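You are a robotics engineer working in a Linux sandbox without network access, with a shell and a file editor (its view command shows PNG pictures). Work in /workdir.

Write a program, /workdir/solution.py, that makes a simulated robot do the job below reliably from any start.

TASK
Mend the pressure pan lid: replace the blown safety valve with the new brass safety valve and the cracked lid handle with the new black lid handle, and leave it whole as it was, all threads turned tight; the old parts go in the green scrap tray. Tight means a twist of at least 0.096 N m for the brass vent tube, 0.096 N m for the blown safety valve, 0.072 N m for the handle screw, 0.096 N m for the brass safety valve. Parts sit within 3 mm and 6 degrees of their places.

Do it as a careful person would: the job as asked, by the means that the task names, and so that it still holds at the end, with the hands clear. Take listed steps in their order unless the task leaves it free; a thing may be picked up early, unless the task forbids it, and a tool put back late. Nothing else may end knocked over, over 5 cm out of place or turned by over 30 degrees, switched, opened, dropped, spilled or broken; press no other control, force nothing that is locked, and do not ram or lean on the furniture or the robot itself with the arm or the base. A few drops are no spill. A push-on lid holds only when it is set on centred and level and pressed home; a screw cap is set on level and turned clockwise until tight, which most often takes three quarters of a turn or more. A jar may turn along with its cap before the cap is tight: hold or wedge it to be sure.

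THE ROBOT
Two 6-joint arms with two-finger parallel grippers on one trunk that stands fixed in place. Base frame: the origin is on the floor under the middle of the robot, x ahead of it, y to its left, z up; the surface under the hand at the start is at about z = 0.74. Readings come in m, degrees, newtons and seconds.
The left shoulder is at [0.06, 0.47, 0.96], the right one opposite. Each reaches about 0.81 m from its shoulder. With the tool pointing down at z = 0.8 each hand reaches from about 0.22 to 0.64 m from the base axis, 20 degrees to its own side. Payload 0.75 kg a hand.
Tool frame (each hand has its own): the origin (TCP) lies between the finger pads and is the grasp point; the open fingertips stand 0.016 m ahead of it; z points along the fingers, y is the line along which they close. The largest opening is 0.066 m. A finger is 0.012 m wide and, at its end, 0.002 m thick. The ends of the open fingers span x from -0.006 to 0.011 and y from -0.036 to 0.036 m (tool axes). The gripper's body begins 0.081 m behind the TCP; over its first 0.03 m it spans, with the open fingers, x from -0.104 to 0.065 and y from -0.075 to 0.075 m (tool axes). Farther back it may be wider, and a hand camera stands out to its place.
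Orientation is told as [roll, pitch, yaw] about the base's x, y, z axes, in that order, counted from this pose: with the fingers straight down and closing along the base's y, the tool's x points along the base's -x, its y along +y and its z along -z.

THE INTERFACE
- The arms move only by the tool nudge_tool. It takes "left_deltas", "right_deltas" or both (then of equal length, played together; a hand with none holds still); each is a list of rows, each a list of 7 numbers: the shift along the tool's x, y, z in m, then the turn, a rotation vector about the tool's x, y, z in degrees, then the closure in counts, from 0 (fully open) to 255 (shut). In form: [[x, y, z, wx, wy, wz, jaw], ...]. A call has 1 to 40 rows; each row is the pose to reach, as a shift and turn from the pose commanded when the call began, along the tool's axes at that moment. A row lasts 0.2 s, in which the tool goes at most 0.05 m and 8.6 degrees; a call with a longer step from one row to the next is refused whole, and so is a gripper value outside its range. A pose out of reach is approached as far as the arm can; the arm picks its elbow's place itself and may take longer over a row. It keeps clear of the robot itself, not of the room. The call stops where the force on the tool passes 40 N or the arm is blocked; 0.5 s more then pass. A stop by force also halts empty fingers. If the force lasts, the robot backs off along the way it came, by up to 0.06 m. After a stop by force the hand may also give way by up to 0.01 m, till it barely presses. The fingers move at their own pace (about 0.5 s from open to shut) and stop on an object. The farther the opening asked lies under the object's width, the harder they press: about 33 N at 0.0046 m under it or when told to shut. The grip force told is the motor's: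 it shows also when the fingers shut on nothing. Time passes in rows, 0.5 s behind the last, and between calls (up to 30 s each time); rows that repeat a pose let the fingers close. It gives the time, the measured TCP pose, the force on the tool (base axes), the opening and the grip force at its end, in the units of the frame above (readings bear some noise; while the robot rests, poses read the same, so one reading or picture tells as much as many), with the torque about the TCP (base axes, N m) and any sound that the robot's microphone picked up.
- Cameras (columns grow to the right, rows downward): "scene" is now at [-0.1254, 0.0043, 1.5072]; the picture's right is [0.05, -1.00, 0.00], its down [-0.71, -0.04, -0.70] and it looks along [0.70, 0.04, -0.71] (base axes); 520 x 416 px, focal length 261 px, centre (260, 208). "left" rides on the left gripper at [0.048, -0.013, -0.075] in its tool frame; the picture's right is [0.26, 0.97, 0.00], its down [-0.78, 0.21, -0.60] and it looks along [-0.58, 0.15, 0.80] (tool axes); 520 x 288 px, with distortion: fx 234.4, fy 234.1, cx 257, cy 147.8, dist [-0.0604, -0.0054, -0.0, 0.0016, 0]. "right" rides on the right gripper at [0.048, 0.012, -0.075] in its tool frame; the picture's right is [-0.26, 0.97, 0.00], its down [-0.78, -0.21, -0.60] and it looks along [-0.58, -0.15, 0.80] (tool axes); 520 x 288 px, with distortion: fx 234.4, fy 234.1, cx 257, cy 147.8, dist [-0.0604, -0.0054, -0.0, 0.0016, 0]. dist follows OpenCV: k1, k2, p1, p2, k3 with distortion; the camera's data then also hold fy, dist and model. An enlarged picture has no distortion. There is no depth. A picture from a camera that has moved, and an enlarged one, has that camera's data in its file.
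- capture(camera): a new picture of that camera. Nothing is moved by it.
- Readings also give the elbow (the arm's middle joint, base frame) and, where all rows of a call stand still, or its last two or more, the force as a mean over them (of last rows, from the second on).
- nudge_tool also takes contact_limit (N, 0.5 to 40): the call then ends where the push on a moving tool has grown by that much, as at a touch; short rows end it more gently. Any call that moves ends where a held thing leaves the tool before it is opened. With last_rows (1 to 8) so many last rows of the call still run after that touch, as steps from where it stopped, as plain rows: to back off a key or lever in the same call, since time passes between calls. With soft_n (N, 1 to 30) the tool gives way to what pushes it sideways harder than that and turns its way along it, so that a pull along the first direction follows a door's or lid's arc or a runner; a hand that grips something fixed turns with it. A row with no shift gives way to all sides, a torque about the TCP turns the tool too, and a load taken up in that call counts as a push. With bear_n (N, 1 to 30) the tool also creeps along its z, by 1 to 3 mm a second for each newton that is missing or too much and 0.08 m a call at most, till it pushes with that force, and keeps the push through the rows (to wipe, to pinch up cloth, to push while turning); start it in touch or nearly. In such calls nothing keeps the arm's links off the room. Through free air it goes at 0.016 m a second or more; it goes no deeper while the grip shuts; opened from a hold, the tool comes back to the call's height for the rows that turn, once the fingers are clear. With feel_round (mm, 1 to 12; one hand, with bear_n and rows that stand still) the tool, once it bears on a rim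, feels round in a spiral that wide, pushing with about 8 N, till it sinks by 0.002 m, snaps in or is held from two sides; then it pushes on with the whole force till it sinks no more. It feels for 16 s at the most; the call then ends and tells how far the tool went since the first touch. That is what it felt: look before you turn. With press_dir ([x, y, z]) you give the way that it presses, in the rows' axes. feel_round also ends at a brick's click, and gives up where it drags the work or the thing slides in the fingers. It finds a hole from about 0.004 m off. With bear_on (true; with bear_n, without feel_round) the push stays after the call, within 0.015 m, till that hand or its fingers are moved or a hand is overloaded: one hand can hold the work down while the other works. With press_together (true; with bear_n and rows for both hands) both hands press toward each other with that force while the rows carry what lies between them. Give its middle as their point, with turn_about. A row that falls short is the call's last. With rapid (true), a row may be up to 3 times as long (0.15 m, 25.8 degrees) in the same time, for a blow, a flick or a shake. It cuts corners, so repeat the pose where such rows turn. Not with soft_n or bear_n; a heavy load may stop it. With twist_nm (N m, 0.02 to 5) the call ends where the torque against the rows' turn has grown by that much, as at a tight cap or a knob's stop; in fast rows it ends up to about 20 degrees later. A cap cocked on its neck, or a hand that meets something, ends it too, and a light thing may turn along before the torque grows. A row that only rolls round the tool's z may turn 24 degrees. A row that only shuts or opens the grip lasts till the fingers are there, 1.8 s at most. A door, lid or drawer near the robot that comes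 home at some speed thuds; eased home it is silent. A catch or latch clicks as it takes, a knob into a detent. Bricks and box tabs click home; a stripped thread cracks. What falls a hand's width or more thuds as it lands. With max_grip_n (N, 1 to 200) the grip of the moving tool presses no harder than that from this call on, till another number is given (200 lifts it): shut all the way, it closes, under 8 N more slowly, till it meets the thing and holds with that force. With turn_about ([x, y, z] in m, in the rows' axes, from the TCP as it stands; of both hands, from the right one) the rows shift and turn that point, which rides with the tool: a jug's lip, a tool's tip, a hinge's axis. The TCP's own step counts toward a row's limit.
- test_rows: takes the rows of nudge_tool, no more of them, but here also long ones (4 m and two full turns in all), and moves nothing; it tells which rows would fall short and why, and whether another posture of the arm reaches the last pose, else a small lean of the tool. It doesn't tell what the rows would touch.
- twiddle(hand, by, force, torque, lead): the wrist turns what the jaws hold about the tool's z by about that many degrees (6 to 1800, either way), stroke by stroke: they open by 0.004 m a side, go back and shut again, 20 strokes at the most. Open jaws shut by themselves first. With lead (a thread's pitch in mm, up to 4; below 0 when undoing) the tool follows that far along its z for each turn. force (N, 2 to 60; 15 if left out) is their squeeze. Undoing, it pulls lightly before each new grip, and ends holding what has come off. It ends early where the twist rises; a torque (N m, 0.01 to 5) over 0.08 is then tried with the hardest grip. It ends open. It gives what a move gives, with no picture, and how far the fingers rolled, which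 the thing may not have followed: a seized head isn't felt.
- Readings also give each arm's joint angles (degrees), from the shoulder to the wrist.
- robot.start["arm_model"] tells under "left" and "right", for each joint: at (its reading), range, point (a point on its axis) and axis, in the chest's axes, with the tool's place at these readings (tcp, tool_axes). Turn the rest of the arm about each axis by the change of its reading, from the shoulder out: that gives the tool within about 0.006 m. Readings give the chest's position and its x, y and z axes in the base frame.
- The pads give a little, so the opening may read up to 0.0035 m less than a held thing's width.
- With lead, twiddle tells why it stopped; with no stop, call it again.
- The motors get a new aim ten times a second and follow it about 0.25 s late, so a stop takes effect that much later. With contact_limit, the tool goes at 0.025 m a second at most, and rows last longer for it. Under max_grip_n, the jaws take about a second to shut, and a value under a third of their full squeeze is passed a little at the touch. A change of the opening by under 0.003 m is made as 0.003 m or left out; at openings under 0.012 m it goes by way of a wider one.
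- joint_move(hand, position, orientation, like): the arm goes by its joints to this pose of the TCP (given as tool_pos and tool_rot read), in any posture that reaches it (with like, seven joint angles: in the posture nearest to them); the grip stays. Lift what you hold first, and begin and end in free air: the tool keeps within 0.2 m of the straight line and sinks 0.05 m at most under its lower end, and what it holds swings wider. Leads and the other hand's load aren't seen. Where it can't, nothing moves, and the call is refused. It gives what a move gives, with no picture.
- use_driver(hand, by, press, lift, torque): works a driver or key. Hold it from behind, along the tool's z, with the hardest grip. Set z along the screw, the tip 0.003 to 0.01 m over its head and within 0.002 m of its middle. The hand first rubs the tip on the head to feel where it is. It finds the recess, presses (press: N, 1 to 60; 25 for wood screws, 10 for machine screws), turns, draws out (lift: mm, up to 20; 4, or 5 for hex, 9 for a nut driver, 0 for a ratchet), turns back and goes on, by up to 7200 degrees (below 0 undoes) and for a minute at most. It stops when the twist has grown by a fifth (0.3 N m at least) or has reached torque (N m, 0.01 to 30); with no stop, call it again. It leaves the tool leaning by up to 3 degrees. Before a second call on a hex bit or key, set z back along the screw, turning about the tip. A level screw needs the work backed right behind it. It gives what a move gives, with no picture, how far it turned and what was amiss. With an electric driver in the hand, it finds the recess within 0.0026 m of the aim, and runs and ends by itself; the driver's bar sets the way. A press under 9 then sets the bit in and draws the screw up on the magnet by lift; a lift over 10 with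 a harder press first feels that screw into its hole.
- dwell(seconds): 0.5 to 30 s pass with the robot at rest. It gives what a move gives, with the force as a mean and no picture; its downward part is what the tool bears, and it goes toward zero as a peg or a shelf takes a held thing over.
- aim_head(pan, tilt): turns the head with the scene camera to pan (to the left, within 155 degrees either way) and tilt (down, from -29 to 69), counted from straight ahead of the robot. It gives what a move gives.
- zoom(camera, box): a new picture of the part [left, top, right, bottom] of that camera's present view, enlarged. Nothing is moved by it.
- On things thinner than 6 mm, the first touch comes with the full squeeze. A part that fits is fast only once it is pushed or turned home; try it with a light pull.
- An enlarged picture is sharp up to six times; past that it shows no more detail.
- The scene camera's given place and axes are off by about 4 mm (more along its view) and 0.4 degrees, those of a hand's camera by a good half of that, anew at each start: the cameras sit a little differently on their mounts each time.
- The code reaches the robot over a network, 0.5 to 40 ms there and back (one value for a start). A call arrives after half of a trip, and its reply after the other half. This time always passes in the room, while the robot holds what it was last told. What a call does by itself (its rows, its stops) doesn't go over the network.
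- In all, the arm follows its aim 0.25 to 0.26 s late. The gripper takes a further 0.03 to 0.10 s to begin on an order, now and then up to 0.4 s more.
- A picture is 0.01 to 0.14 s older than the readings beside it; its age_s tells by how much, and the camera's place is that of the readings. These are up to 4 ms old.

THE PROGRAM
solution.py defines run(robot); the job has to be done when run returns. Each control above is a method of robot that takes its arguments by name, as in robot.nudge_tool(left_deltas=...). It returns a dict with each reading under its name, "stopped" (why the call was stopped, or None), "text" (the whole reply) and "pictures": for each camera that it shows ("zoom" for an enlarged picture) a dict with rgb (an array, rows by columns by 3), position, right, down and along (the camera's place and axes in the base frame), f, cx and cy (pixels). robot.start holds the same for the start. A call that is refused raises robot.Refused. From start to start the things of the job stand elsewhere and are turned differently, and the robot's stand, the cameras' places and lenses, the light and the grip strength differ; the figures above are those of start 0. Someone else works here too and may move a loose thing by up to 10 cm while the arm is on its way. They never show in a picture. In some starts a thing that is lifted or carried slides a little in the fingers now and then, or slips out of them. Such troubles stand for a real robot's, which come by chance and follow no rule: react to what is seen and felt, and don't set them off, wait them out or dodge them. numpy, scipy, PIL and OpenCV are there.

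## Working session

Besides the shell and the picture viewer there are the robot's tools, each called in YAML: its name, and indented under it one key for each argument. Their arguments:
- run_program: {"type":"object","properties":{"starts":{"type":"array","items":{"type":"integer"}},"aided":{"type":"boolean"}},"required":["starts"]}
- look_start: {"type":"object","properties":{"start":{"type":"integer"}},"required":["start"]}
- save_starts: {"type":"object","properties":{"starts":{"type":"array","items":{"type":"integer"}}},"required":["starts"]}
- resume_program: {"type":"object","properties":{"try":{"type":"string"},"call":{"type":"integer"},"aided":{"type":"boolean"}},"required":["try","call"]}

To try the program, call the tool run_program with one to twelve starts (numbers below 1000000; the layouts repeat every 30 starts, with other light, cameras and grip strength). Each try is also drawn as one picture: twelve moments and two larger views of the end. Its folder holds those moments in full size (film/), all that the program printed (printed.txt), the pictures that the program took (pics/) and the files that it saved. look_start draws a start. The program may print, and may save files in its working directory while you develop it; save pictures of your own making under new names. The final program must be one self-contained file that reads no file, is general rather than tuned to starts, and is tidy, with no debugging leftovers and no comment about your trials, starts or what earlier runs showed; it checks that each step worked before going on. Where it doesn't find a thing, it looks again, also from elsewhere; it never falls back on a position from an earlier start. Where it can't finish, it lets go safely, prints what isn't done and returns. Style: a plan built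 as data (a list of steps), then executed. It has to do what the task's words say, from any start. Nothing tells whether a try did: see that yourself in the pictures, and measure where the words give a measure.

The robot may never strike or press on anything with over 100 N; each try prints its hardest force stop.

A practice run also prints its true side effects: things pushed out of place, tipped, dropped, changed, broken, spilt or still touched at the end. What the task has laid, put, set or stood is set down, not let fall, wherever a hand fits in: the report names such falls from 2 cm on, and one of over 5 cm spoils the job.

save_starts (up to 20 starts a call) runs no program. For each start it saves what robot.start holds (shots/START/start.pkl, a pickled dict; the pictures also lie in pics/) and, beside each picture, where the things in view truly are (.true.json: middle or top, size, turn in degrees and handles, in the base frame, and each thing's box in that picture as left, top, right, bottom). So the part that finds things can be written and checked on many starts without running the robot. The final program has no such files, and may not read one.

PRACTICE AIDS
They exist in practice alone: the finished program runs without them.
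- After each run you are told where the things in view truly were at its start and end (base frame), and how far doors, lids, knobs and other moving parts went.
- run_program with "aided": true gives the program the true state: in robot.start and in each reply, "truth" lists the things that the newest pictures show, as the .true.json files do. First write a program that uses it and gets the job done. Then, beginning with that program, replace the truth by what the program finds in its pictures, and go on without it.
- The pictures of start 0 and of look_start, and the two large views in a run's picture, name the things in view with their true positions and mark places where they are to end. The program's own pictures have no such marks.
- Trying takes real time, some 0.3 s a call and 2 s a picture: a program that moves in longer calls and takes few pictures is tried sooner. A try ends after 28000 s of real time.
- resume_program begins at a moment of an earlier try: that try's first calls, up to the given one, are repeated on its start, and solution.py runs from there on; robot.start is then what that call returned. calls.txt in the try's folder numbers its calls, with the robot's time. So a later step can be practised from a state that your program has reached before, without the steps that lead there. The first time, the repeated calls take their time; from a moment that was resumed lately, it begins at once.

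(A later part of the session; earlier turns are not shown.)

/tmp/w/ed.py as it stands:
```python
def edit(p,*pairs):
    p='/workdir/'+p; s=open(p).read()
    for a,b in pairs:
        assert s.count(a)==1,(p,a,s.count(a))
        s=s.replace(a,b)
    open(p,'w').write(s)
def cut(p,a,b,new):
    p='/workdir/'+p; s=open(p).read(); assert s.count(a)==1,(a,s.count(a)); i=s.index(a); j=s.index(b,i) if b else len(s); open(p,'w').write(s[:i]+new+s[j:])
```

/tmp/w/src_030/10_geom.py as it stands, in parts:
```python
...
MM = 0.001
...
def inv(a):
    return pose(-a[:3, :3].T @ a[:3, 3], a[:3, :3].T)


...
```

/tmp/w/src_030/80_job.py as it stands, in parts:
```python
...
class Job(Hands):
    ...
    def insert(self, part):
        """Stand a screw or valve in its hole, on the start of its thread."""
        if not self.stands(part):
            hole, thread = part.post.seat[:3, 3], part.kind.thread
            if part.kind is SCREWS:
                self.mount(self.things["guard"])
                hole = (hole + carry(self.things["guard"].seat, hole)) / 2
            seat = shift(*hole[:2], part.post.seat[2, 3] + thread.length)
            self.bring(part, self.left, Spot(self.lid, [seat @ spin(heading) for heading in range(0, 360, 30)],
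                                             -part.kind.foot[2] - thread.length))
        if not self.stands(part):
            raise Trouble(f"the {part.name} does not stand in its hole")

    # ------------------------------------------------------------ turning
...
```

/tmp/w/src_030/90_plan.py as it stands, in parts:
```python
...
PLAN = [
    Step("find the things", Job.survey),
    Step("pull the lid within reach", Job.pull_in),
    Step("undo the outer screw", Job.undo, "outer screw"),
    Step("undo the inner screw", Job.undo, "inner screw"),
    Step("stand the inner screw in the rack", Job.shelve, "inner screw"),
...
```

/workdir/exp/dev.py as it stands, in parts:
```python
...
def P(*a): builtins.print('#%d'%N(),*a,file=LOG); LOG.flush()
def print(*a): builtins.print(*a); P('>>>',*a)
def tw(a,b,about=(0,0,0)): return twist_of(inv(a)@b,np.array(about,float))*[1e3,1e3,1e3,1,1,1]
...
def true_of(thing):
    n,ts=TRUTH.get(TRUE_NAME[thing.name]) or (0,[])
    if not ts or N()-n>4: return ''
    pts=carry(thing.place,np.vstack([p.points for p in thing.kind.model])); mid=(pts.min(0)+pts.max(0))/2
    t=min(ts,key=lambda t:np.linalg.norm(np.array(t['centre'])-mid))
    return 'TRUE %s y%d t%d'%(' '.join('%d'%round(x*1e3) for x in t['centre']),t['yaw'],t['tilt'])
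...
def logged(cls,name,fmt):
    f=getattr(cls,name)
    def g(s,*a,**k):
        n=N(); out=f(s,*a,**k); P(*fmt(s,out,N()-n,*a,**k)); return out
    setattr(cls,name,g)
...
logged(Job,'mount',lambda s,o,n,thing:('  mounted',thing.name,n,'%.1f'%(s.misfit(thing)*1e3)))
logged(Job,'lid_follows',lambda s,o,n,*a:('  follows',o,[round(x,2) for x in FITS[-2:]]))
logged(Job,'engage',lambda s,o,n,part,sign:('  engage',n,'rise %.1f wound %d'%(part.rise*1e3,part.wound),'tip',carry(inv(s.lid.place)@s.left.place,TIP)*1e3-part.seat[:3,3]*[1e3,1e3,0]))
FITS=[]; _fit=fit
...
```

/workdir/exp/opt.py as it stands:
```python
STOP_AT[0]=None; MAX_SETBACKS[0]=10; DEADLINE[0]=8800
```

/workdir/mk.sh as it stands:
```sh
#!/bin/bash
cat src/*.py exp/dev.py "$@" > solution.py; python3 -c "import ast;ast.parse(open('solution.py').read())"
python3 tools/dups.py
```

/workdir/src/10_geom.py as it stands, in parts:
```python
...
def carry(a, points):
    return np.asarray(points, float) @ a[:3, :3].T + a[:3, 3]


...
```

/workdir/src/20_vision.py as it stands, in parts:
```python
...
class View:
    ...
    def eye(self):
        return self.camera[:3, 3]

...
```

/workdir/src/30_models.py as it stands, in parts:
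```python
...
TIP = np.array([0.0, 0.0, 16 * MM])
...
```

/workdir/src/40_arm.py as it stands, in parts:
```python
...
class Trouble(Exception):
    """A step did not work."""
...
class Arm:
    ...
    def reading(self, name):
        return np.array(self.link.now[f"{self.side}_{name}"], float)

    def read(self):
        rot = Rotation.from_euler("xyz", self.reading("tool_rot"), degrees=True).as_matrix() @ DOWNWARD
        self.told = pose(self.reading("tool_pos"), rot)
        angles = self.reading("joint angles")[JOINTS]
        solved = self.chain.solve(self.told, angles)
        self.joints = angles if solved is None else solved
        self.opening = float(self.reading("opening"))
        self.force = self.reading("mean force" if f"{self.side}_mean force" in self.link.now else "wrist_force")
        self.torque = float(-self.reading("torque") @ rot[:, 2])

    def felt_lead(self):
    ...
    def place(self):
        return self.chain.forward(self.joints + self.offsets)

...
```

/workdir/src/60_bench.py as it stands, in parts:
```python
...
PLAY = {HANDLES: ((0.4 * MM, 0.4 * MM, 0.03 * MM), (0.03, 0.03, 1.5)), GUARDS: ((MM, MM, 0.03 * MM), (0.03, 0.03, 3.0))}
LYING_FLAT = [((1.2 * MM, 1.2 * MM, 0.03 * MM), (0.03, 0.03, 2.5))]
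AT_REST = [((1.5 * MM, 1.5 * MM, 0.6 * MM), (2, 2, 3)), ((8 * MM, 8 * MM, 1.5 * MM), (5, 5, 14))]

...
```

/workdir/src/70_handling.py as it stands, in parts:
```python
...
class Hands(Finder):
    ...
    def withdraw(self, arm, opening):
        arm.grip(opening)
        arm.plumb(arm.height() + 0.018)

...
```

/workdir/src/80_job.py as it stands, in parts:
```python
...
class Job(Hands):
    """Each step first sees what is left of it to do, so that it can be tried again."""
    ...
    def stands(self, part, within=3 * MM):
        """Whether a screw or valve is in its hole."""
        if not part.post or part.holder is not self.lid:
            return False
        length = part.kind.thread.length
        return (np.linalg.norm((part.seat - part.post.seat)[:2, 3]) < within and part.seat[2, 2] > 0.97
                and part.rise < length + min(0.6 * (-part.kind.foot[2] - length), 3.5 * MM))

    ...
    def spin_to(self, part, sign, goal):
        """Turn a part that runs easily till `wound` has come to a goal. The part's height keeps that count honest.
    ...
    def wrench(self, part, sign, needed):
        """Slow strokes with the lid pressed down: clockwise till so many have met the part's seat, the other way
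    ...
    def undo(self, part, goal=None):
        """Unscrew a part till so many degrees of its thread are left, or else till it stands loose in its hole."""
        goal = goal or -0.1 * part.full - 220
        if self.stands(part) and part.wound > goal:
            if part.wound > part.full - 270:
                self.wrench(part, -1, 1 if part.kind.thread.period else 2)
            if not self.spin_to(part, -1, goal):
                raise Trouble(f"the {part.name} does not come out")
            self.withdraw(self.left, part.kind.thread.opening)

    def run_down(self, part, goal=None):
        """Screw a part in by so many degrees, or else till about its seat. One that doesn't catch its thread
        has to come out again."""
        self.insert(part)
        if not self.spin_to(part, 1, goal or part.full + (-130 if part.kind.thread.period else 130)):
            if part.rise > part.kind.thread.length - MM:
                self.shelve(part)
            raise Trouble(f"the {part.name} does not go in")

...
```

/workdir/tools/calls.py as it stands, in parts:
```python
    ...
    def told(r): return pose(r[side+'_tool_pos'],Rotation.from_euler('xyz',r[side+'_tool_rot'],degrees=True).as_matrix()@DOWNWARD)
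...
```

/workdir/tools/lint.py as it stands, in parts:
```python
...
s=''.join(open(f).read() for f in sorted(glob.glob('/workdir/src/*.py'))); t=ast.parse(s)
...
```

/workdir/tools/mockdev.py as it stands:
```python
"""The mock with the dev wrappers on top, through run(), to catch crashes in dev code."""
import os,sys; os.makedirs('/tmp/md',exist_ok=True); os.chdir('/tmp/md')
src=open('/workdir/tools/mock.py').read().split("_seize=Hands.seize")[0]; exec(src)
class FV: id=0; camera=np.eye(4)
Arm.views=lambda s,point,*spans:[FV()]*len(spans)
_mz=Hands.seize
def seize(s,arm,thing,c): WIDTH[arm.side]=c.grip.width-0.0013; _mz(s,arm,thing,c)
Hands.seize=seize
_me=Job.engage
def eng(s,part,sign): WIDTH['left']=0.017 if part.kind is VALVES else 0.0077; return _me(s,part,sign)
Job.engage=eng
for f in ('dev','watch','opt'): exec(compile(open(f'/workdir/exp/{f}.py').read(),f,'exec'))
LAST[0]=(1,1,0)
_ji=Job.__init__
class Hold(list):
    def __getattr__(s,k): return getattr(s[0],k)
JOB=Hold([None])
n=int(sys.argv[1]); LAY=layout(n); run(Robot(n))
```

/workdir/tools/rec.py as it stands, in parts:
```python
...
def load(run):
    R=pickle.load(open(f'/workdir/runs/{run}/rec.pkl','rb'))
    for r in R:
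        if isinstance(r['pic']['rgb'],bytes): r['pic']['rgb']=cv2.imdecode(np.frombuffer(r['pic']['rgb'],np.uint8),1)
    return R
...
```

```bash
cd /workdir; cat > /tmp/w/e43.py <<'E'
exec(open('/tmp/w/ed.py').read())
edit('src/40_arm.py',('''        self.torque = float(-self.reading("torque") @ rot[:, 2])
''',''))
edit('src/60_bench.py',('''LYING_FLAT = [((1.2 * MM, 1.2 * MM, 0.03 * MM), (0.03, 0.03, 2.5))]
''',''))
edit('exp/dev.py',('''logged(Job,'lid_follows',lambda s,o,n,*a:('  follows',o,[round(x,2) for x in FITS[-2:]]))''',
'''Arm.torque=property(lambda s:float(-s.reading("torque")@s.told[:3,2]))
FINDS=[]; _find=find
def find(*a,**k):
    o=_find(*a,**k); FINDS.append(o); del FINDS[:-4]; return o
logged(Job,'lid_follows',lambda s,o,n,arm,start:('  follows',o,'up',(carry(arm.place,TIP)-start)*1e3,['%.2f %s'%(f.score,((carry(f.place@inv(s.lid.place),start)-start)*1e3).round()) for f in FINDS[-2:]],true_of(s.lid),'F',arm.force))
logged(Job,'askew',lambda s,o,n,plate:('  askew',plate.name,o,tw(np.eye(4),plate.seat,plate.kind.middle),true_of(plate),true_of(s.lid)))'''))
E
python3 /tmp/w/e43.py; cat > exp/inject.py <<'E'

# ---- fault injection
def extra(job):
    x,y=(int(round(v*1e4)) for v in job.link.robot.start['left_tool_pos'][:2])
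    name=['outer screw','blown valve','inner screw'][x%3]; force=[[],['guard'],['guard','new handle']][y%3]
    P('INJECT',name,force); print('inject',name,force)
    done=[]; undo=Job.undo
    def short(s,part,goal=None):
        if part.name==name and goal is None and not done:
            done.append(1); undo(s,part,150); part.wound=-999.0; P('INJECTED: left caught')
        else: undo(s,part,goal)
    Job.undo=short
    for i,st in enumerate(PLAN):
        if st.skill is undo: PLAN[i]=st._replace(skill=short)
    askew=Job.askew
    Job.askew=lambda s,plate: askew(s,plate) or (plate.name in force and plate.tries==0)
E
cat tools/mock.py | head -80; python3 tools/lint.py
```

```text
"""Kinematic mock: runs the plan with perception stubbed out. usage: mock.py layouts..."""
import glob,pickle,time,sys
for f in sorted(glob.glob('/workdir/src/*.py')): exec(compile(open(f).read(),f,'exec'))
exec(open('/workdir/tools/layouts.py').read())
np.set_printoptions(precision=2,suppress=True,linewidth=200)
class Robot:
    class Refused(Exception): pass
    def __init__(s,n):
        s.start=pickle.load(open(f'/workdir/shots/{n}/start.pkl','rb')); s.now={k:v for k,v in s.start.items() if k!='pictures'}; s.t=0; s.calls=0; s.pics=0
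    tests=0
    def test_rows(s,**k):
        side='left' if 'left_deltas' in k else 'right'; a=getattr(JOB,side); r=np.array(k[side+'_deltas'])[-1]; s.tests+=1
        T=a.chain.forward(a.aim)@pose(r[:3],turn(r[3:6]))
        x=carry(T,MM*np.array([(-55,71,-220),(-55,-71,-220),(78,0,-131),(18,84,-10),(18,-84,-10)]))[:,0].min()
        return {'text':'row 4 (x' if x<0.16 else 'ok'}
    def nudge_tool(s,**k):
        side='left' if 'left_deltas' in k else 'right'; a=getattr(JOB,side); rows=np.array(k[side+'_deltas'])
        assert 1<=len(rows)<=40,len(rows)
        prev=np.eye(4); base=a.chain.forward(a.aim); q=a.aim
        for r in rows:
            T=pose(r[:3],turn(r[3:6])); d,ang=gap(prev,T); w=turn_of(prev[:3,:3].T@T[:3,:3]); prev=T
            if d>0.05 or (ang>8.6 and not(ang<=24 and np.linalg.norm(w[:2])<0.05 and d<1e-4)): raise RuntimeError(('step too long',d,ang,w))
            c=a.chain.solve(base@T,q); q=c
            j=a.joints if 'j' not in dir() else j
            j=np.clip(j,c-LEAD_UP,c+LEAD_DOWN)
        T=a.chain.forward(j); s.t+=0.2*len(rows)+0.5; s.calls+=1
        s.now[side+'_tool_pos']=T[:3,3]; s.now[side+'_tool_rot']=Rotation.from_matrix(T[:3,:3]@DOWNWARD).as_euler('xyz',degrees=True)
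        s.now[side+'_joint angles']=np.insert(j,2,0)
        lead=(c-j)[:3]; wr=a.chain.walk(j)[1][4]
        s.now[side+'_wrist_force']=np.linalg.lstsq(-np.degrees(a.chain.slopes(j,wr)[:3,:3]).T,lead/SOFTNESS[:3]/(1 if a.touching else 2),rcond=None)[0]
        jaw=rows[-1][6]; s.now[side+'_opening']=np.interp(-jaw,[-255,-210,-200,-150,-80,0],[0,11.8,14,26.9,45.1,66.1])*MM
        if jaw==255: s.now[side+'_opening']=WIDTH[side]
        s.now['stopped']='twist' if 'twist_nm' in k else None
        return dict(s.now)
WIDTH={}
def views(s,point,*spans): JOB.link.robot.pics+=len(spans); return [None]*len(spans)
Arm.views=views; Arm.calibrate=lambda s:None
def sight(s,arm,views,base,point,without=None): arm.learnt_at=arm.joints; base.viewer=arm; return True
def refit(s,arm,views,thing,slacks): thing.viewer=arm; thing.seen=True; return True
Bench.sight=sight; Bench.refit=refit
Job.lid_follows=lambda *a:False
SIGN=[1]
def face_of(*a): return None
def sameness(a,b): return 0.9 if SIGN[0]>0 else 0.2
_mw=Job.wrench
def wr(s,part,sign,needed): SIGN[0]=sign; return _mw(s,part,sign,needed)
Job.wrench=wr
def locate(s,b):
    s.park(s.left); s.park(s.right)
    l=LAY[{'lid':'lid','repair tray':'tray','scrap tray':'scrap'}[b.name]].copy(); l[2,3]=0.74; b.seat=l
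def map_table(s):
    x=s.tray.place[0,3]; s.edges=np.array([[-1,0,x-0.23],[0,1,-s.tray.place[1,3]-0.22],[1,0,-x-0.2]])
def search(s,t):
    v=LAY['valve'] or dict(centre=(0.45,0.57,0.749),yaw=0,tilt=0)
    R=turn((0,0,v['yaw']))@turn((v['tilt'],0,0)); t.seat=pose(np.array(v['centre'])-R@(0,0,0.0025)+(0,0,0.0005),R); t.lost=False
Job.locate=locate; Job.map_table=map_table; Job.search=search
_seize=Hands.seize
def lean(T): return round(angle_between(T[:3,2],-UP))
def seize(s,arm,thing,c):
    WIDTH[arm.side]=c.grip.width-0.0013; T=thing.place@c.grip.tool
    if V: print('   take',arm.side,thing.name,'cost %.1f'%c.cost,'lean',lean(T),'open',round(c.opening*1e3),'tip',carry(c.grip.tool,TIP)*1e3,'q',arm.posture(T).round())
    _seize(s,arm,thing,c)
Hands.seize=seize
_put=Hands.put
def put(s,arm,thing,spot,c):
    T=spot.place(c.seat)@inv(thing.seat)
    if V: print('   put',arm.side,thing.name,spot.holder and spot.holder.name,c.seat[:3,3]*1e3,round(yaw_of(c.seat)),'cost %.1f'%c.cost,'lean',lean(T),'open',round(c.opening*1e3),'q',arm.posture(T).round())
    else: print(' ',thing.name.split()[0]+thing.name.split()[-1][0],'%.0f/%d'%(c.cost,lean(T)),end='')
    _put(s,arm,thing,spot,c)
Hands.put=put
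_eng=Job.engage
def eng(s,part,sign): WIDTH['left']=0.017 if part.kind is VALVES else 0.0077; return _eng(s,part,sign)
Job.engage=eng
V='-v' in sys.argv
for n in [int(a) for a in sys.argv[1:] if a[0]!='-']:
    LAY=layout(n); r=Robot(n); JOB=Job(r); t0=time.time(); print(n,end=' ')
    for st in PLAN:
        t=time.time(); L=JOB.lid.seat
        left=execute(JOB,[st])
        if st.skill is Job.pull_in: print('drag',((JOB.lid.seat-L)[:2,3]*1e3).round(),round(yaw_of(JOB.lid.seat)-yaw_of(L)),end=' ')
undefined set()
2448 lines; longest 120
```

```bash
cd /workdir; sed -i "s/for f in ('dev','watch','opt')/ONCE=[False,True]\nJob.lid_follows=lambda s,arm,start: bool(ONCE) and ONCE.pop(0)\nfor f in ('dev','watch','opt',*sys.argv[2:])/" tools/mockdev.py; (python3 tools/mockdev.py 5 inject; grep -c . /tmp/md/log.txt; grep 'BUG\|>>>\|INJ\|STRAI\|askew\|follows' /tmp/md/log.txt | cut -c1-170; ) 2>&1 | tail -30;  python3 tools/mockdev.py 7 inject;  grep 'BUG\|>>>\|INJ\|STRAI' /tmp/md/log.txt | cut -c1-170
```

```text
Setback in 'lay the guard in the repair tray': BUG AttributeError("'NoneType' object has no attribute 'length'")
Setback in 'lay the guard in the repair tray': BUG AttributeError("'NoneType' object has no attribute 'length'")
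Setback in 'lay the guard in the repair tray': BUG AttributeError("'NoneType' object has no attribute 'length'")
Setback in 'lay the guard in the repair tray': BUG AttributeError("'NoneType' object has no attribute 'length'")
Setback in 'lay the guard in the repair tray': BUG AttributeError("'NoneType' object has no attribute 'length'")
Setback in 'lay the guard in the repair tray': BUG AttributeError("'NoneType' object has no attribute 'length'")
left: ['lay the guard in the repair tray'] real 19
490
#0 INJECT blown valve ['guard']
#0 >>> inject blown valve ['guard']
#136   follows False up [-0.  0. 11.] []  F [ 5.2 -4.8 -3.6]
#138   follows True up [-0.  0. 25.] []  F [ 5.3 -4.8 -3.4]
#144 >>> Setback in 'stand the inner screw in the rack': the inner screw is not free yet
#173   follows False up [-0.  0. 11.] []  F [ 5.2 -4.8 -3.6]
#175   follows False up [-0.  0. 25.] []  F [ 5.3 -4.8 -3.4]
#217   follows False up [-0.  0. 11.] []  F [ 5.  -4.5 -3.8]
#219   follows False up [-0.  0. 25.] []  F [ 5.1 -4.6 -3.6]
#232 BUG Traceback (most recent call last):
#232 >>> Setback in 'lay the guard in the repair tray': BUG AttributeError("'NoneType' object has no attribute 'length'")
#235 BUG Traceback (most recent call last):
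#235 >>> Setback in 'lay the guard in the repair tray': BUG AttributeError("'NoneType' object has no attribute 'length'")
#238 BUG Traceback (most recent call last):
#238 >>> Setback in 'lay the guard in the repair tray': BUG AttributeError("'NoneType' object has no attribute 'length'")
#241 BUG Traceback (most recent call last):
#241 >>> Setback in 'lay the guard in the repair tray': BUG AttributeError("'NoneType' object has no attribute 'length'")
#244 BUG Traceback (most recent call last):
#244 >>> Setback in 'lay the guard in the repair tray': BUG AttributeError("'NoneType' object has no attribute 'length'")
#244 BUG Traceback (most recent call last):
#244 >>> Setback in 'lay the guard in the repair tray': BUG AttributeError("'NoneType' object has no attribute 'length'")
#246 >>> left: ['lay the guard in the repair tray'] real 19
inject inner screw []
Setback in 'stand the inner screw in the rack': the inner screw is not free yet
Setback in 'lay the guard in the repair tray': BUG AttributeError("'NoneType' object has no attribute 'length'")
Setback in 'lay the guard in the repair tray': BUG AttributeError("'NoneType' object has no attribute 'length'")
Setback in 'lay the guard in the repair tray': BUG AttributeError("'NoneType' object has no attribute 'length'")
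Setback in 'lay the guard in the repair tray': BUG AttributeError("'NoneType' object has no attribute 'length'")
Setback in 'lay the guard in the repair tray': BUG AttributeError("'NoneType' object has no attribute 'length'")
Setback in 'lay the guard in the repair tray': BUG AttributeError("'NoneType' object has no attribute 'length'")
left: ['lay the guard in the repair tray'] real 30
#0 INJECT inner screw []
#0 >>> inject inner screw []
#145 INJECTED: left caught
#163 >>> Setback in 'stand the inner screw in the rack': the inner screw is not free yet
#253 BUG Traceback (most recent call last):
#253 >>> Setback in 'lay the guard in the repair tray': BUG AttributeError("'NoneType' object has no attribute 'length'")
#256 BUG Traceback (most recent call last):
#256 >>> Setback in 'lay the guard in the repair tray': BUG AttributeError("'NoneType' object has no attribute 'length'")
#259 BUG Traceback (most recent call last):
#259 >>> Setback in 'lay the guard in the repair tray': BUG AttributeError("'NoneType' object has no attribute 'length'")
#262 BUG Traceback (most recent call last):
#262 >>> Setback in 'lay the guard in the repair tray': BUG AttributeError("'NoneType' object has no attribute 'length'")
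#265 BUG Traceback (most recent call last):
#265 >>> Setback in 'lay the guard in the repair tray': BUG AttributeError("'NoneType' object has no attribute 'length'")
#265 BUG Traceback (most recent call last):
#265 >>> Setback in 'lay the guard in the repair tray': BUG AttributeError("'NoneType' object has no attribute 'length'")
#267 >>> left: ['lay the guard in the repair tray'] real 30
```

```bash
cd /workdir; cat > /tmp/w/e44.py <<'E'
exec(open('/tmp/w/ed.py').read())
cut('src/80_job.py','''        goal = goal or -0.1 * part.full - 220
''','''    def run_down(''','''        if not self.stands(part):
            return
        goal = goal or -0.1 * part.full - 220
        if part.wound > part.full - 270:
            self.wrench(part, -1, 1 if part.kind.thread.period else 2)
        if part.wound > goal:
            if not self.spin_to(part, -1, goal):
                raise Trouble(f"the {part.name} does not come out")
            self.withdraw(self.left, part.kind.thread.opening)

''')
E
python3 /tmp/w/e44.py; for n in 5 1; do python3 tools/mockdev.py $n inject >/dev/null;  grep 'BUG\|>>>\|INJ\|STRAI\|askew' /tmp/md/log.txt | cut -c1-170; done; python3 - <<'E'
import pickle
for n in range(20):
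    try:
        s=pickle.load(open(f'/workdir/shots/{n}/start.pkl','rb')); x,y=(int(round(v*1e4)) for v in s['left_tool_pos'][:2]); print(n,x%3,y%3,end=' | ')
    except Exception as e: pass
E
```

```text
#0 INJECT blown valve ['guard']
#0 >>> inject blown valve ['guard']
#144 >>> Setback in 'stand the inner screw in the rack': the inner screw is not free yet
#314 INJECTED: left caught
#686   askew new handle False [-0.1 -0.1 -0.4 -0.4  0.5 -0. ]  
#686   askew guard False [-0.2 -0.2  0.   0.1 -0.1  0. ]  
#741   STRAIGHTENED guard 12 0.3
#790   askew new handle False [-0.1 -0.1 -0.4 -0.4  0.5 -0. ]  
#790   askew guard False [-0.2 -0.2  0.   0.1 -0.1  0. ]  
#862 >>> left: [] real 52
#0 INJECT inner screw ['guard', 'new handle']
#0 >>> inject inner screw ['guard', 'new handle']
#146 INJECTED: left caught
#164 >>> Setback in 'stand the inner screw in the rack': the inner screw is not free yet
#640   askew new handle False [-0.  -0.  -0.  -0.2  0.  -0. ]  
#640   askew guard False [-0.1 -0.3  0.   0.1 -0.   0. ]  
#696   STRAIGHTENED new handle 13 0.1
#708   STRAIGHTENED guard 12 0.3
#757   askew new handle False [-0.  -0.  -0.  -0.2  0.  -0. ]  
#757   askew guard False [-0.1 -0.3  0.   0.1 -0.   0. ]  
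#844 >>> left: [] real 57
0 1 0 | 1 2 2 | 2 0 0 | 3 2 0 | 4 2 0 | 5 1 1 | 6 2 1 | 7 2 0 | 8 1 2 | 9 0 0 | 10 2 0 | 11 0 0 | 12 2 1 | 13 1 2 | 14 2 0 | 15 0 1 | 16 2 1 | 17 0 2 | 18 1 2 | 19 2 2 | 
```

```bash
cd /workdir; ./mk.sh exp/watch.py exp/opt.py exp/inject.py; python3 tools/lint.py
```

```text
dups [] overridden by dev ['find', 'find_any', 'fit', 'run', 'sameness']
dup methods []
undefined set()
2450 lines; longest 120
```

run_program:
  starts: [65,66,74,75,76,79,90,93,94,97,100,107]
  aided: true

```text
start 65: the program ran to its end; ended at 1899 s after 1763 calls; force stops 0; side effects: none; picture: runs/039_start65/film.png
truly, at the start (base frame, m): pressure pan lid middle [0.421, 0.212, 0.76], turned -87.0 degrees; black lid handle middle [0.46, 0.572, 0.773], turned -2.0 degrees; steel hand guard middle [0.425, 0.124, 0.801], turned -87.0 degrees; brass vent tube middle [0.42, 0.223, 0.787], turned -87.0 degrees; small whistle weight middle [0.42, 0.223, 0.802], turned -87.0 degrees; brass safety valve middle [0.312, 0.429, 0.753], turned -100.0 degrees; handle screw middle [0.424, 0.138, 0.785], turned -87.0 degrees; handle screw middle [0.425, 0.114, 0.785], turned -87.0 degrees; cracked lid handle middle [0.427, 0.08, 0.769], turned -87.0 degrees; scrap tray top [0.437, -0.151, 0.744], turned -87.0 degrees; green scrap tray middle [0.437, -0.151, 0.755], turned -87.0 degrees; cross screwdriver middle [0.456, 0.445, 0.759], turned -2.0 degrees
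truly, at the end (base frame, m): pressure pan lid middle [0.418, 0.204, 0.76], turned -85.0 degrees; black lid handle middle [0.429, 0.073, 0.769], turned -85.0 degrees; steel hand guard middle [0.487, 0.47, 0.755], turned -99.0 degrees; small whistle weight middle [0.417, 0.216, 0.802], turned -85.0 degrees; handle screw middle [0.386, 0.509, 0.755], turned -52.0 degrees; handle screw middle [0.426, 0.508, 0.755], turned -179.0 degrees; blown safety valve middle [0.45, -0.185, 0.753], turned 3.0 degrees; cracked lid handle middle [0.43, -0.128, 0.752], turned -177.0 degrees; scrap tray top [0.437, -0.151, 0.744], turned -87.0 degrees; repair tray middle [0.456, 0.507, 0.76], turned -92.0 degrees; cross screwdriver middle [0.455, 0.444, 0.759], turned -8.0 degrees
inject blown valve []
Setback in 'put the blown valve in the scrap tray': the blown valve is not free yet
Setback in 'put the guard on': the left arm stopped: stopped in row 6 (left hand): the held thing left the tool; the commanded pose is now the measured one
Setback in 'put the guard on': no hand finds a way to take the guard there
Setback in 'put the guard on': no hand finds a way to take the guard there
Setback in 'put the guard on': no hand finds a way to take the guard there
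Setback in 'put the guard on': no hand finds a way to take the guard there
Setback in 'put the guard on': no hand finds a way to take the guard there
left: ['put the guard on'] real 3188

start 66: the program ran to its end; ended at 3130 s after 2071 calls; force stops 0; side effects: none; picture: runs/039_start66/film.png
truly, at the start (base frame, m): pressure pan lid middle [0.467, 0.08, 0.76], turned -109.0 degrees; black lid handle middle [0.429, 0.436, 0.773], turned 6.0 degrees; steel hand guard middle [0.438, -0.003, 0.801], turned -109.0 degrees; small whistle weight middle [0.471, 0.091, 0.802], turned -109.0 degrees; brass safety valve middle [0.304, 0.38, 0.753], turned 146.0 degrees; cracked lid handle middle [0.424, -0.045, 0.769], turned -109.0 degrees; scrap tray top [0.426, -0.296, 0.744], turned -94.0 degrees; green scrap tray middle [0.426, -0.296, 0.755], turned -94.0 degrees; cross screwdriver middle [0.443, 0.309, 0.759], turned 6.0 degrees; repair tray middle [0.437, 0.371, 0.76], turned -84.0 degrees
truly, at the end (base frame, m): pressure pan lid middle [0.462, 0.077, 0.76], turned -110.0 degrees; black lid handle middle [0.42, -0.048, 0.769], turned -107.0 degrees; steel hand guard middle [0.433, -0.006, 0.801], turned -108.0 degrees; brass vent tube middle [0.466, 0.088, 0.787], turned -109.0 degrees; small whistle weight middle [0.466, 0.088, 0.802], turned -109.0 degrees; handle screw middle [0.437, 0.007, 0.785], turned -77.0 degrees; handle screw middle [0.429, -0.016, 0.785], turned 172.0 degrees; blown safety valve middle [0.385, -0.325, 0.753], turned -34.0 degrees; cracked lid handle middle [0.416, -0.271, 0.752], turned 176.0 degrees; scrap tray top [0.427, -0.296, 0.744], turned -94.0 degrees; repair tray middle [0.436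, 0.371, 0.76], turned -84.0 degrees; cross screwdriver middle [0.443, 0.309, 0.759], turned 6.0 degrees
inject inner screw ['guard', 'new handle']
Setback in 'stand the inner screw in the rack': the inner screw is not free yet
left: [] real 5959

start 74: the program ran to its end; ended at 4270 s after 3118 calls; force stops 0; side effects: none; picture: runs/039_start74/film.png
truly, at the start (base frame, m): pressure pan lid middle [0.439, 0.225, 0.76], turned -104.0 degrees; black lid handle middle [0.453, 0.579, 0.773], turned -7.0 degrees; steel hand guard middle [0.418, 0.139, 0.801], turned -104.0 degrees; small whistle weight middle [0.442, 0.236, 0.802], turned -104.0 degrees; handle screw middle [0.421, 0.152, 0.785], turned -104.0 degrees; handle screw middle [0.415, 0.129, 0.785], turned -104.0 degrees; cracked lid handle middle [0.407, 0.096, 0.769], turned -104.0 degrees; scrap tray top [0.431, -0.152, 0.744], turned -85.0 degrees; cross screwdriver middle [0.438, 0.453, 0.759], turned -7.0 degrees; green scrap tray middle [0.431, -0.152, 0.755], turned -85.0 degrees; repair tray middle [0.445, 0.514, 0.76], turned -97.0 degrees; pan lid leaflet middle [0.739, 0.131, 0.873], turned -85.0 degrees
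truly, at the end (base frame, m): pressure pan lid middle [0.426, 0.221, 0.76], turned -105.0 degrees; black lid handle middle [0.388, 0.094, 0.769], turned -108.0 degrees; steel hand guard middle [0.402, 0.136, 0.801], turned -107.0 degrees; small whistle weight middle [0.429, 0.232, 0.802], turned -104.0 degrees; handle screw middle [0.406, 0.149, 0.785], turned -102.0 degrees; handle screw middle [0.4, 0.126, 0.785], turned -45.0 degrees; blown safety valve middle [0.399, -0.177, 0.753], turned -55.0 degrees; cracked lid handle middle [0.423, -0.126, 0.752], turned -178.0 degrees; scrap tray top [0.431, -0.152, 0.744], turned -85.0 degrees; cross screwdriver middle [0.432, 0.452, 0.759], turned -6.0 degrees; repair tray middle [0.439, 0.513, 0.76], turned -96.0 degrees
inject inner screw ['guard']
Setback in 'stand the inner screw in the rack': the inner screw is not free yet
Setback in 'stand the new valve in its hole': the new valve does not go into its place
Setback in 'stand the inner screw in its hole': the inner screw does not go into its place
left: [] real 7795

start 75: the program ran to its end; ended at 1281 s after 660 calls; force stops 0; side effects: none; picture: runs/039_start75/film.png
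truly, at the start (base frame, m): pressure pan lid middle [0.492, 0.209, 0.76], turned -109.0 degrees; black lid handle middle [0.495, 0.565, 0.773], turned 0.0 degrees; steel hand guard middle [0.463, 0.125, 0.801], turned -109.0 degrees; small whistle weight middle [0.496, 0.219, 0.802], turned -109.0 degrees; brass safety valve middle [0.312, 0.443, 0.749], turned -148.0 degrees; handle screw middle [0.46, 0.116, 0.785], turned -109.0 degrees; cracked lid handle middle [0.448, 0.084, 0.769], turned -109.0 degrees; scrap tray top [0.504, -0.139, 0.744], turned -84.0 degrees; green scrap tray middle [0.504, -0.139, 0.755], turned -84.0 degrees; cross screwdriver middle [0.495, 0.438, 0.759], turned 0.0 degrees; repair tray middle [0.495, 0.5, 0.76], turned -90.0 degrees
truly, at the end (base frame, m): pressure pan lid middle [0.534, 0.311, 0.76], turned -179.0 degrees; black lid handle middle [0.482, 0.728, 0.773], turned 19.0 degrees; steel hand guard middle [0.393, 0.459, 0.751], turned -113.0 degrees; small whistle weight middle [0.545, 0.311, 0.802], turned -179.0 degrees; handle screw middle [0.438, 0.496, 0.743], turned 134.0 degrees; cracked lid handle middle [0.402, 0.31, 0.769], turned 178.0 degrees; scrap tray top [0.504, -0.139, 0.744], turned -84.0 degrees; cross screwdriver middle [0.524, 0.609, 0.759], turned 19.0 degrees; repair tray middle [0.503, 0.668, 0.76], turned -71.0 degrees
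inject outer screw ['guard', 'new handle']
Setback in 'stand the outer screw in the rack': the repair tray is not where it was
Setback in 'stand the outer screw in the rack': no hand finds a way to take the outer screw there
Setback in 'stand the outer screw in the rack': no hand finds a way to take the outer screw there
Setback in 'stand the outer screw in the rack': no hand finds a way to take the outer screw there
Setback in 'stand the outer screw in the rack': the outer screw is not where it was
Setback in 'stand the outer screw in the rack': no hand finds a way to take the outer screw there
left: ['stand the outer screw in the rack'] real 2269

start 76: the program ran to its end; ended at 2788 s after 1848 calls; force stops 0; side effects: none; picture: runs/039_start76/film.png
truly, at the start (base frame, m): pressure pan lid middle [0.476, 0.149, 0.76], turned -102.0 degrees; black lid handle middle [0.437, 0.525, 0.773], turned -2.0 degrees; steel hand guard middle [0.458, 0.063, 0.801], turned -102.0 degrees; small whistle weight middle [0.478, 0.161, 0.802], turned -102.0 degrees; brass safety valve middle [0.316, 0.197, 0.749], turned -22.0 degrees; cracked lid handle middle [0.449, 0.02, 0.769], turned -102.0 degrees; scrap tray top [0.475, -0.191, 0.744], turned -91.0 degrees; green scrap tray middle [0.475, -0.191, 0.755], turned -91.0 degrees; cross screwdriver middle [0.432, 0.398, 0.759], turned -2.0 degrees; repair tray middle [0.435, 0.46, 0.76], turned -92.0 degrees
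truly, at the end (base frame, m): pressure pan lid middle [0.469, 0.147, 0.76], turned -102.0 degrees; black lid handle middle [0.44, 0.018, 0.769], turned -103.0 degrees; steel hand guard middle [0.45, 0.059, 0.801], turned -101.0 degrees; small whistle weight middle [0.471, 0.158, 0.802], turned -102.0 degrees; handle screw middle [0.454, 0.074, 0.785], turned -145.0 degrees; handle screw middle [0.449, 0.05, 0.785], turned -7.0 degrees; blown safety valve middle [0.45, -0.152, 0.753], turned -3.0 degrees; cracked lid handle middle [0.478, -0.199, 0.752], turned 179.0 degrees; scrap tray top [0.475, -0.191, 0.744], turned -91.0 degrees; repair tray middle [0.434, 0.46, 0.76], turned -92.0 degrees; cross screwdriver middle [0.431, 0.398, 0.759], turned -2.0 degrees
inject blown valve ['guard']
Setback in 'put the blown valve in the scrap tray': the blown valve is not free yet
left: [] real 5096

start 79: the program ran to its end; ended at 1468 s after 803 calls; force stops 0; side effects: none; picture: runs/039_start79/film.png
truly, at the start (base frame, m): pressure pan lid middle [0.446, 0.127, 0.76], turned -84.0 degrees; black lid handle middle [0.446, 0.458, 0.773], turned 1.0 degrees; steel hand guard middle [0.456, 0.039, 0.801], turned -84.0 degrees; small whistle weight middle [0.445, 0.138, 0.802], turned -84.0 degrees; brass safety valve middle [0.523, 0.533, 0.749], turned 121.0 degrees; handle screw middle [0.454, 0.053, 0.785], turned -84.0 degrees; handle screw middle [0.457, 0.029, 0.785], turned -84.0 degrees; cracked lid handle middle [0.461, -0.005, 0.769], turned -84.0 degrees; scrap tray top [0.447, -0.228, 0.744], turned -92.0 degrees; cross screwdriver middle [0.448, 0.331, 0.759], turned 1.0 degrees; green scrap tray middle [0.447, -0.228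, 0.755], turned -92.0 degrees; repair tray middle [0.447, 0.393, 0.76], turned -89.0 degrees; pan lid leaflet middle [0.759, 0.095, 0.873], turned -98.0 degrees
truly, at the end (base frame, m): pressure pan lid middle [0.377, 0.144, 0.76], turned -90.0 degrees; black lid handle middle [0.446, 0.458, 0.773], turned 1.0 degrees; steel hand guard middle [0.476, 0.383, 0.755], turned -89.0 degrees; small whistle weight middle [0.377, 0.155, 0.802], turned -90.0 degrees; brass safety valve middle [0.501, 0.574, 0.749], turned -89.0 degrees; handle screw middle [0.377, 0.392, 0.755], turned -123.0 degrees; handle screw middle [0.417, 0.392, 0.755], turned 84.0 degrees; blown safety valve middle [0.426, -0.251, 0.753], turned 57.0 degrees; cracked lid handle middle [0.445, -0.205, 0.752], turned 178.0 degrees; scrap tray top [0.447, -0.228, 0.744], turned -92.0 degrees; repair tray middle [0.447, 0.393, 0.76], turned -89.0 degrees; cross screwdriver middle [0.448, 0.331, 0.759], turned 1.0 degrees
inject blown valve ['guard', 'new handle']
Setback in 'put the blown valve in the scrap tray': the blown valve is not free yet
Setback in 'stand the new valve in its hole': the new valve is not where it was
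Setback in 'stand the new valve in its hole': no hand finds a way to take the new valve there
Setback in 'stand the new valve in its hole': no hand finds a way to take the new valve there
Setback in 'stand the new valve in its hole': no hand finds a way to take the new valve there
Setback in 'stand the new valve in its hole': no hand finds a way to take the new valve there
Setback in 'stand the new valve in its hole': no hand finds a way to take the new valve there
left: ['stand the new valve in its hole'] real 2543

start 90: the program ran to its end; ended at 3923 s after 2735 calls; force stops 0; side effects: none; picture: runs/039_start90/film.png
truly, at the start (base frame, m): pressure pan lid middle [0.438, 0.129, 0.76], turned -87.0 degrees; black lid handle middle [0.442, 0.469, 0.773], turned -2.0 degrees; steel hand guard middle [0.442, 0.041, 0.801], turned -87.0 degrees; small whistle weight middle [0.437, 0.14, 0.802], turned -87.0 degrees; brass safety valve middle [0.502, 0.551, 0.749], turned -84.0 degrees; handle screw middle [0.441, 0.055, 0.785], turned -87.0 degrees; handle screw middle [0.443, 0.031, 0.785], turned -87.0 degrees; blown safety valve middle [0.439, 0.095, 0.779], turned -87.0 degrees; cracked lid handle middle [0.444, -0.003, 0.769], turned -87.0 degrees; scrap tray top [0.463, -0.25, 0.744], turned -79.0 degrees; cross screwdriver middle [0.437, 0.343, 0.759], turned -2.0 degrees; repair tray middle [0.44, 0.405, 0.76], turned -92.0 degrees; green scrap tray middle [0.463, -0.25, 0.755], turned -79.0 degrees; pan lid leaflet middle [0.758, 0.094, 0.873], turned -84.0 degrees
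truly, at the end (base frame, m): pressure pan lid middle [0.436, 0.129, 0.76], turned -87.0 degrees; black lid handle middle [0.441, -0.003, 0.769], turned -87.0 degrees; steel hand guard middle [0.439, 0.041, 0.801], turned -84.0 degrees; small whistle weight middle [0.435, 0.14, 0.802], turned -87.0 degrees; handle screw middle [0.439, 0.054, 0.785], turned 144.0 degrees; handle screw middle [0.44, 0.03, 0.785], turned 96.0 degrees; blown safety valve middle [0.479, -0.265, 0.753], turned 11.0 degrees; cracked lid handle middle [0.439, -0.234, 0.752], turned 11.0 degrees; scrap tray top [0.463, -0.25, 0.744], turned -79.0 degrees; repair tray middle [0.451, 0.407, 0.76], turned -93.0 degrees; cross screwdriver middle [0.445, 0.345, 0.759], turned -3.0 degrees
inject outer screw ['guard']
Setback in 'stand the outer screw in the rack': the outer screw is not free yet
Setback in 'stand the inner screw in its hole': the inner screw does not go into its place
Setback in 'tighten the outer screw': the outer screw does not get tight
left: [] real 8078

start 93: the program ran to its end; ended at 2948 s after 1967 calls; force stops 0; side effects: none; picture: runs/039_start93/film.png
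truly, at the start (base frame, m): pressure pan lid middle [0.43, 0.115, 0.76], turned -57.0 degrees; black lid handle middle [0.455, 0.471, 0.773], turned -4.0 degrees; steel hand guard middle [0.478, 0.041, 0.801], turned -57.0 degrees; small whistle weight middle [0.424, 0.125, 0.802], turned -57.0 degrees; brass safety valve middle [0.409, 0.578, 0.749], turned 77.0 degrees; blown safety valve middle [0.449, 0.086, 0.779], turned -57.0 degrees; cracked lid handle middle [0.501, 0.003, 0.769], turned -57.0 degrees; scrap tray top [0.433, -0.207, 0.744], turned -91.0 degrees; green scrap tray middle [0.433, -0.207, 0.755], turned -91.0 degrees; cross screwdriver middle [0.445, 0.344, 0.759], turned -4.0 degrees; repair tray middle [0.45, 0.406, 0.76], turned -94.0 degrees
truly, at the end (base frame, m): pressure pan lid middle [0.425, 0.112, 0.76], turned -57.0 degrees; black lid handle middle [0.495, 0.001, 0.769], turned -58.0 degrees; steel hand guard middle [0.473, 0.037, 0.801], turned -56.0 degrees; small whistle weight middle [0.419, 0.122, 0.802], turned -57.0 degrees; handle screw middle [0.465, 0.05, 0.785], turned -78.0 degrees; handle screw middle [0.478, 0.029, 0.785], turned -46.0 degrees; blown safety valve middle [0.322, -0.226, 0.753], turned -15.0 degrees; cracked lid handle middle [0.445, -0.183, 0.752], turned -1.0 degrees; scrap tray top [0.433, -0.207, 0.744], turned -91.0 degrees; repair tray middle [0.448, 0.406, 0.76], turned -94.0 degrees; cross screwdriver middle [0.443, 0.344, 0.759], turned -4.0 degrees
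inject inner screw ['guard']
Setback in 'stand the inner screw in the rack': the inner screw is not free yet
left: [] real 5317

start 94: the program ran to its end; ended at 3239 s after 2080 calls; force stops 0; side effects: none; picture: runs/039_start94/film.png
truly, at the start (base frame, m): pressure pan lid middle [0.443, 0.066, 0.76], turned -122.0 degrees; black lid handle middle [0.512, 0.435, 0.773], turned 2.0 degrees; steel hand guard middle [0.396, -0.009, 0.801], turned -122.0 degrees; small whistle weight middle [0.449, 0.076, 0.802], turned -122.0 degrees; brass safety valve middle [0.37, 0.379, 0.753], turned -92.0 degrees; handle screw middle [0.403, 0.003, 0.785], turned -122.0 degrees; handle screw middle [0.391, -0.017, 0.785], turned -122.0 degrees; blown safety valve middle [0.424, 0.037, 0.779], turned -122.0 degrees; cracked lid handle middle [0.373, -0.046, 0.769], turned -122.0 degrees; scrap tray top [0.53, -0.251, 0.744], turned -89.0 degrees; cross screwdriver middle [0.517, 0.308, 0.759], turned 2.0 degrees; repair tray middle [0.514, 0.37, 0.76], turned -88.0 degrees; green scrap tray middle [0.53, -0.251, 0.755], turned -89.0 degrees
truly, at the end (base frame, m): pressure pan lid middle [0.439, 0.077, 0.76], turned -120.0 degrees; black lid handle middle [0.372, -0.036, 0.769], turned -120.0 degrees; steel hand guard middle [0.394, 0.0, 0.801], turned -121.0 degrees; brass vent tube middle [0.445, 0.087, 0.787], turned -120.0 degrees; small whistle weight middle [0.445, 0.087, 0.802], turned -120.0 degrees; handle screw middle [0.401, 0.013, 0.785], turned -34.0 degrees; handle screw middle [0.389, -0.008, 0.785], turned -168.0 degrees; blown safety valve middle [0.438, -0.218, 0.753], turned -164.0 degrees; cracked lid handle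 middle [0.526, -0.281, 0.752], turned 178.0 degrees; scrap tray top [0.53, -0.251, 0.744], turned -89.0 degrees; repair tray middle [0.513, 0.37, 0.76], turned -88.0 degrees
inject inner screw ['guard']
Setback in 'stand the inner screw in the rack': the inner screw is not free yet
Setback in 'put the guard on': the left arm stopped: stopped in row 11 (left hand): the held thing left the tool; the commanded pose is now the measured one
left: [] real 5679

start 97: the program ran to its end; ended at 1453 s after 806 calls; force stops 0; side effects: none; picture: runs/039_start97/film.png
truly, at the start (base frame, m): pressure pan lid middle [0.421, 0.051, 0.76], turned -119.0 degrees; black lid handle middle [0.399, 0.408, 0.773], turned 0.0 degrees; steel hand guard middle [0.378, -0.026, 0.801], turned -119.0 degrees; small whistle weight middle [0.426, 0.061, 0.802], turned -119.0 degrees; brass safety valve middle [0.404, 0.475, 0.749], turned -7.0 degrees; handle screw middle [0.385, -0.014, 0.785], turned -119.0 degrees; handle screw middle [0.373, -0.035, 0.785], turned -119.0 degrees; cracked lid handle middle [0.357, -0.065, 0.769], turned -119.0 degrees; scrap tray top [0.425, -0.293, 0.744], turned -90.0 degrees; cross screwdriver middle [0.399, 0.281, 0.759], turned 0.0 degrees; green scrap tray middle [0.425, -0.293, 0.755], turned -90.0 degrees; repair tray middle [0.399, 0.343, 0.76], turned -90.0 degrees; pan lid leaflet middle [0.728, 0.012, 0.873], turned -90.0 degrees
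truly, at the end (base frame, m): pressure pan lid middle [0.373, 0.093, 0.76], turned -124.0 degrees; black lid handle middle [0.399, 0.4, 0.773], turned 4.0 degrees; steel hand guard middle [0.46, 0.334, 0.755], turned -180.0 degrees; small whistle weight middle [0.379, 0.103, 0.802], turned -124.0 degrees; brass safety valve middle [0.462, 0.5, 0.749], turned 124.0 degrees; blown safety valve middle [0.502, -0.314, 0.753], turned -106.0 degrees; cracked lid handle middle [0.396, -0.269, 0.752], turned -179.0 degrees; scrap tray top [0.425, -0.293, 0.744], turned -90.0 degrees; repair tray middle [0.397, 0.344, 0.76], turned -90.0 degrees; cross screwdriver middle [0.397, 0.282, 0.759], turned 0.0 degrees
inject outer screw ['guard', 'new handle']
Setback in 'stand the outer screw in the rack': the outer screw is not free yet
Setback in 'stand the new valve in its hole': the new valve is not where it was
Setback in 'stand the new valve in its hole': no hand finds a way to take the new valve there
Setback in 'stand the new valve in its hole': no hand finds a way to take the new valve there
Setback in 'stand the new valve in its hole': no hand finds a way to take the new valve there
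Setback in 'stand the new valve in its hole': no hand finds a way to take the new valve there
Setback in 'stand the new valve in its hole': no hand finds a way to take the new valve there
left: ['stand the new valve in its hole'] real 2574

start 100: the program ran to its end; ended at 2799 s after 1835 calls; force stops 0; side effects: none; picture: runs/039_start100/film.png
truly, at the start (base frame, m): pressure pan lid middle [0.497, 0.13, 0.76], turned -92.0 degrees; black lid handle middle [0.423, 0.472, 0.773], turned 6.0 degrees; steel hand guard middle [0.494, 0.041, 0.801], turned -92.0 degrees; small whistle weight middle [0.498, 0.141, 0.802], turned -92.0 degrees; brass safety valve middle [0.272, 0.395, 0.762], turned -60.0 degrees; cracked lid handle middle [0.493, -0.003, 0.769], turned -92.0 degrees; scrap tray top [0.466, -0.228, 0.744], turned -91.0 degrees; cross screwdriver middle [0.436, 0.345, 0.759], turned 6.0 degrees; green scrap tray middle [0.466, -0.228, 0.755], turned -91.0 degrees; repair tray middle [0.429, 0.407, 0.76], turned -84.0 degrees
truly, at the end (base frame, m): pressure pan lid middle [0.491, 0.128, 0.76], turned -92.0 degrees; black lid handle middle [0.486, -0.005, 0.769], turned -91.0 degrees; steel hand guard middle [0.487, 0.038, 0.801], turned -90.0 degrees; brass vent tube middle [0.491, 0.139, 0.787], turned -92.0 degrees; small whistle weight middle [0.491, 0.139, 0.802], turned -92.0 degrees; handle screw middle [0.488, 0.053, 0.785], turned -74.0 degrees; handle screw middle [0.487, 0.029, 0.785], turned 9.0 degrees; blown safety valve middle [0.45, -0.25, 0.753], turned -2.0 degrees; cracked lid handle middle [0.462, -0.207, 0.752], turned 179.0 degrees; scrap tray top [0.466, -0.228, 0.744], turned -91.0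 degrees; repair tray middle [0.428, 0.407, 0.76], turned -84.0 degrees; cross screwdriver middle [0.434, 0.346, 0.759], turned 6.0 degrees
inject inner screw ['guard', 'new handle']
Setback in 'stand the inner screw in the rack': the inner screw is not free yet
left: [] real 5090

start 107: the program ran to its end; ended at 3057 s after 2072 calls; force stops 1, the hardest at 40 N; side effects: none; picture: runs/039_start107/film.png
truly, at the start (base frame, m): pressure pan lid middle [0.413, 0.119, 0.76], turned -100.0 degrees; black lid handle middle [0.46, 0.471, 0.773], turned 0.0 degrees; steel hand guard middle [0.397, 0.032, 0.801], turned -100.0 degrees; small whistle weight middle [0.415, 0.131, 0.802], turned -100.0 degrees; brass safety valve middle [0.261, 0.336, 0.749], turned -28.0 degrees; handle screw middle [0.4, 0.046, 0.785], turned -100.0 degrees; handle screw middle [0.396, 0.022, 0.785], turned -100.0 degrees; cracked lid handle middle [0.39, -0.011, 0.769], turned -100.0 degrees; scrap tray top [0.478, -0.244, 0.744], turned -98.0 degrees; cross screwdriver middle [0.461, 0.344, 0.759], turned 0.0 degrees; green scrap tray middle [0.478, -0.244, 0.755], turned -98.0 degrees; repair tray middle [0.461, 0.406, 0.76], turned -90.0 degrees
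truly, at the end (base frame, m): pressure pan lid middle [0.409, 0.117, 0.76], turned -101.0 degrees; black lid handle middle [0.383, -0.012, 0.769], turned -101.0 degrees; steel hand guard middle [0.391, 0.031, 0.801], turned -101.0 degrees; small whistle weight middle [0.411, 0.128, 0.802], turned -101.0 degrees; handle screw middle [0.394, 0.044, 0.785], turned 161.0 degrees; handle screw middle [0.39, 0.021, 0.785], turned 87.0 degrees; blown safety valve middle [0.451, -0.258, 0.753], turned -37.0 degrees; cracked lid handle middle [0.464, -0.208, 0.752], turned 170.0 degrees; scrap tray top [0.478, -0.244, 0.744], turned -98.0 degrees; repair tray middle [0.459, 0.404, 0.76], turned -89.0 degrees; cross screwdriver middle [0.459, 0.342, 0.759], turned 0.0 degrees
inject inner screw []
Setback in 'stand the inner screw in the rack': the inner screw is not free yet
Setback in 'stand the outer screw in its hole': the outer screw does not go into its place
left: [] real 5637
```

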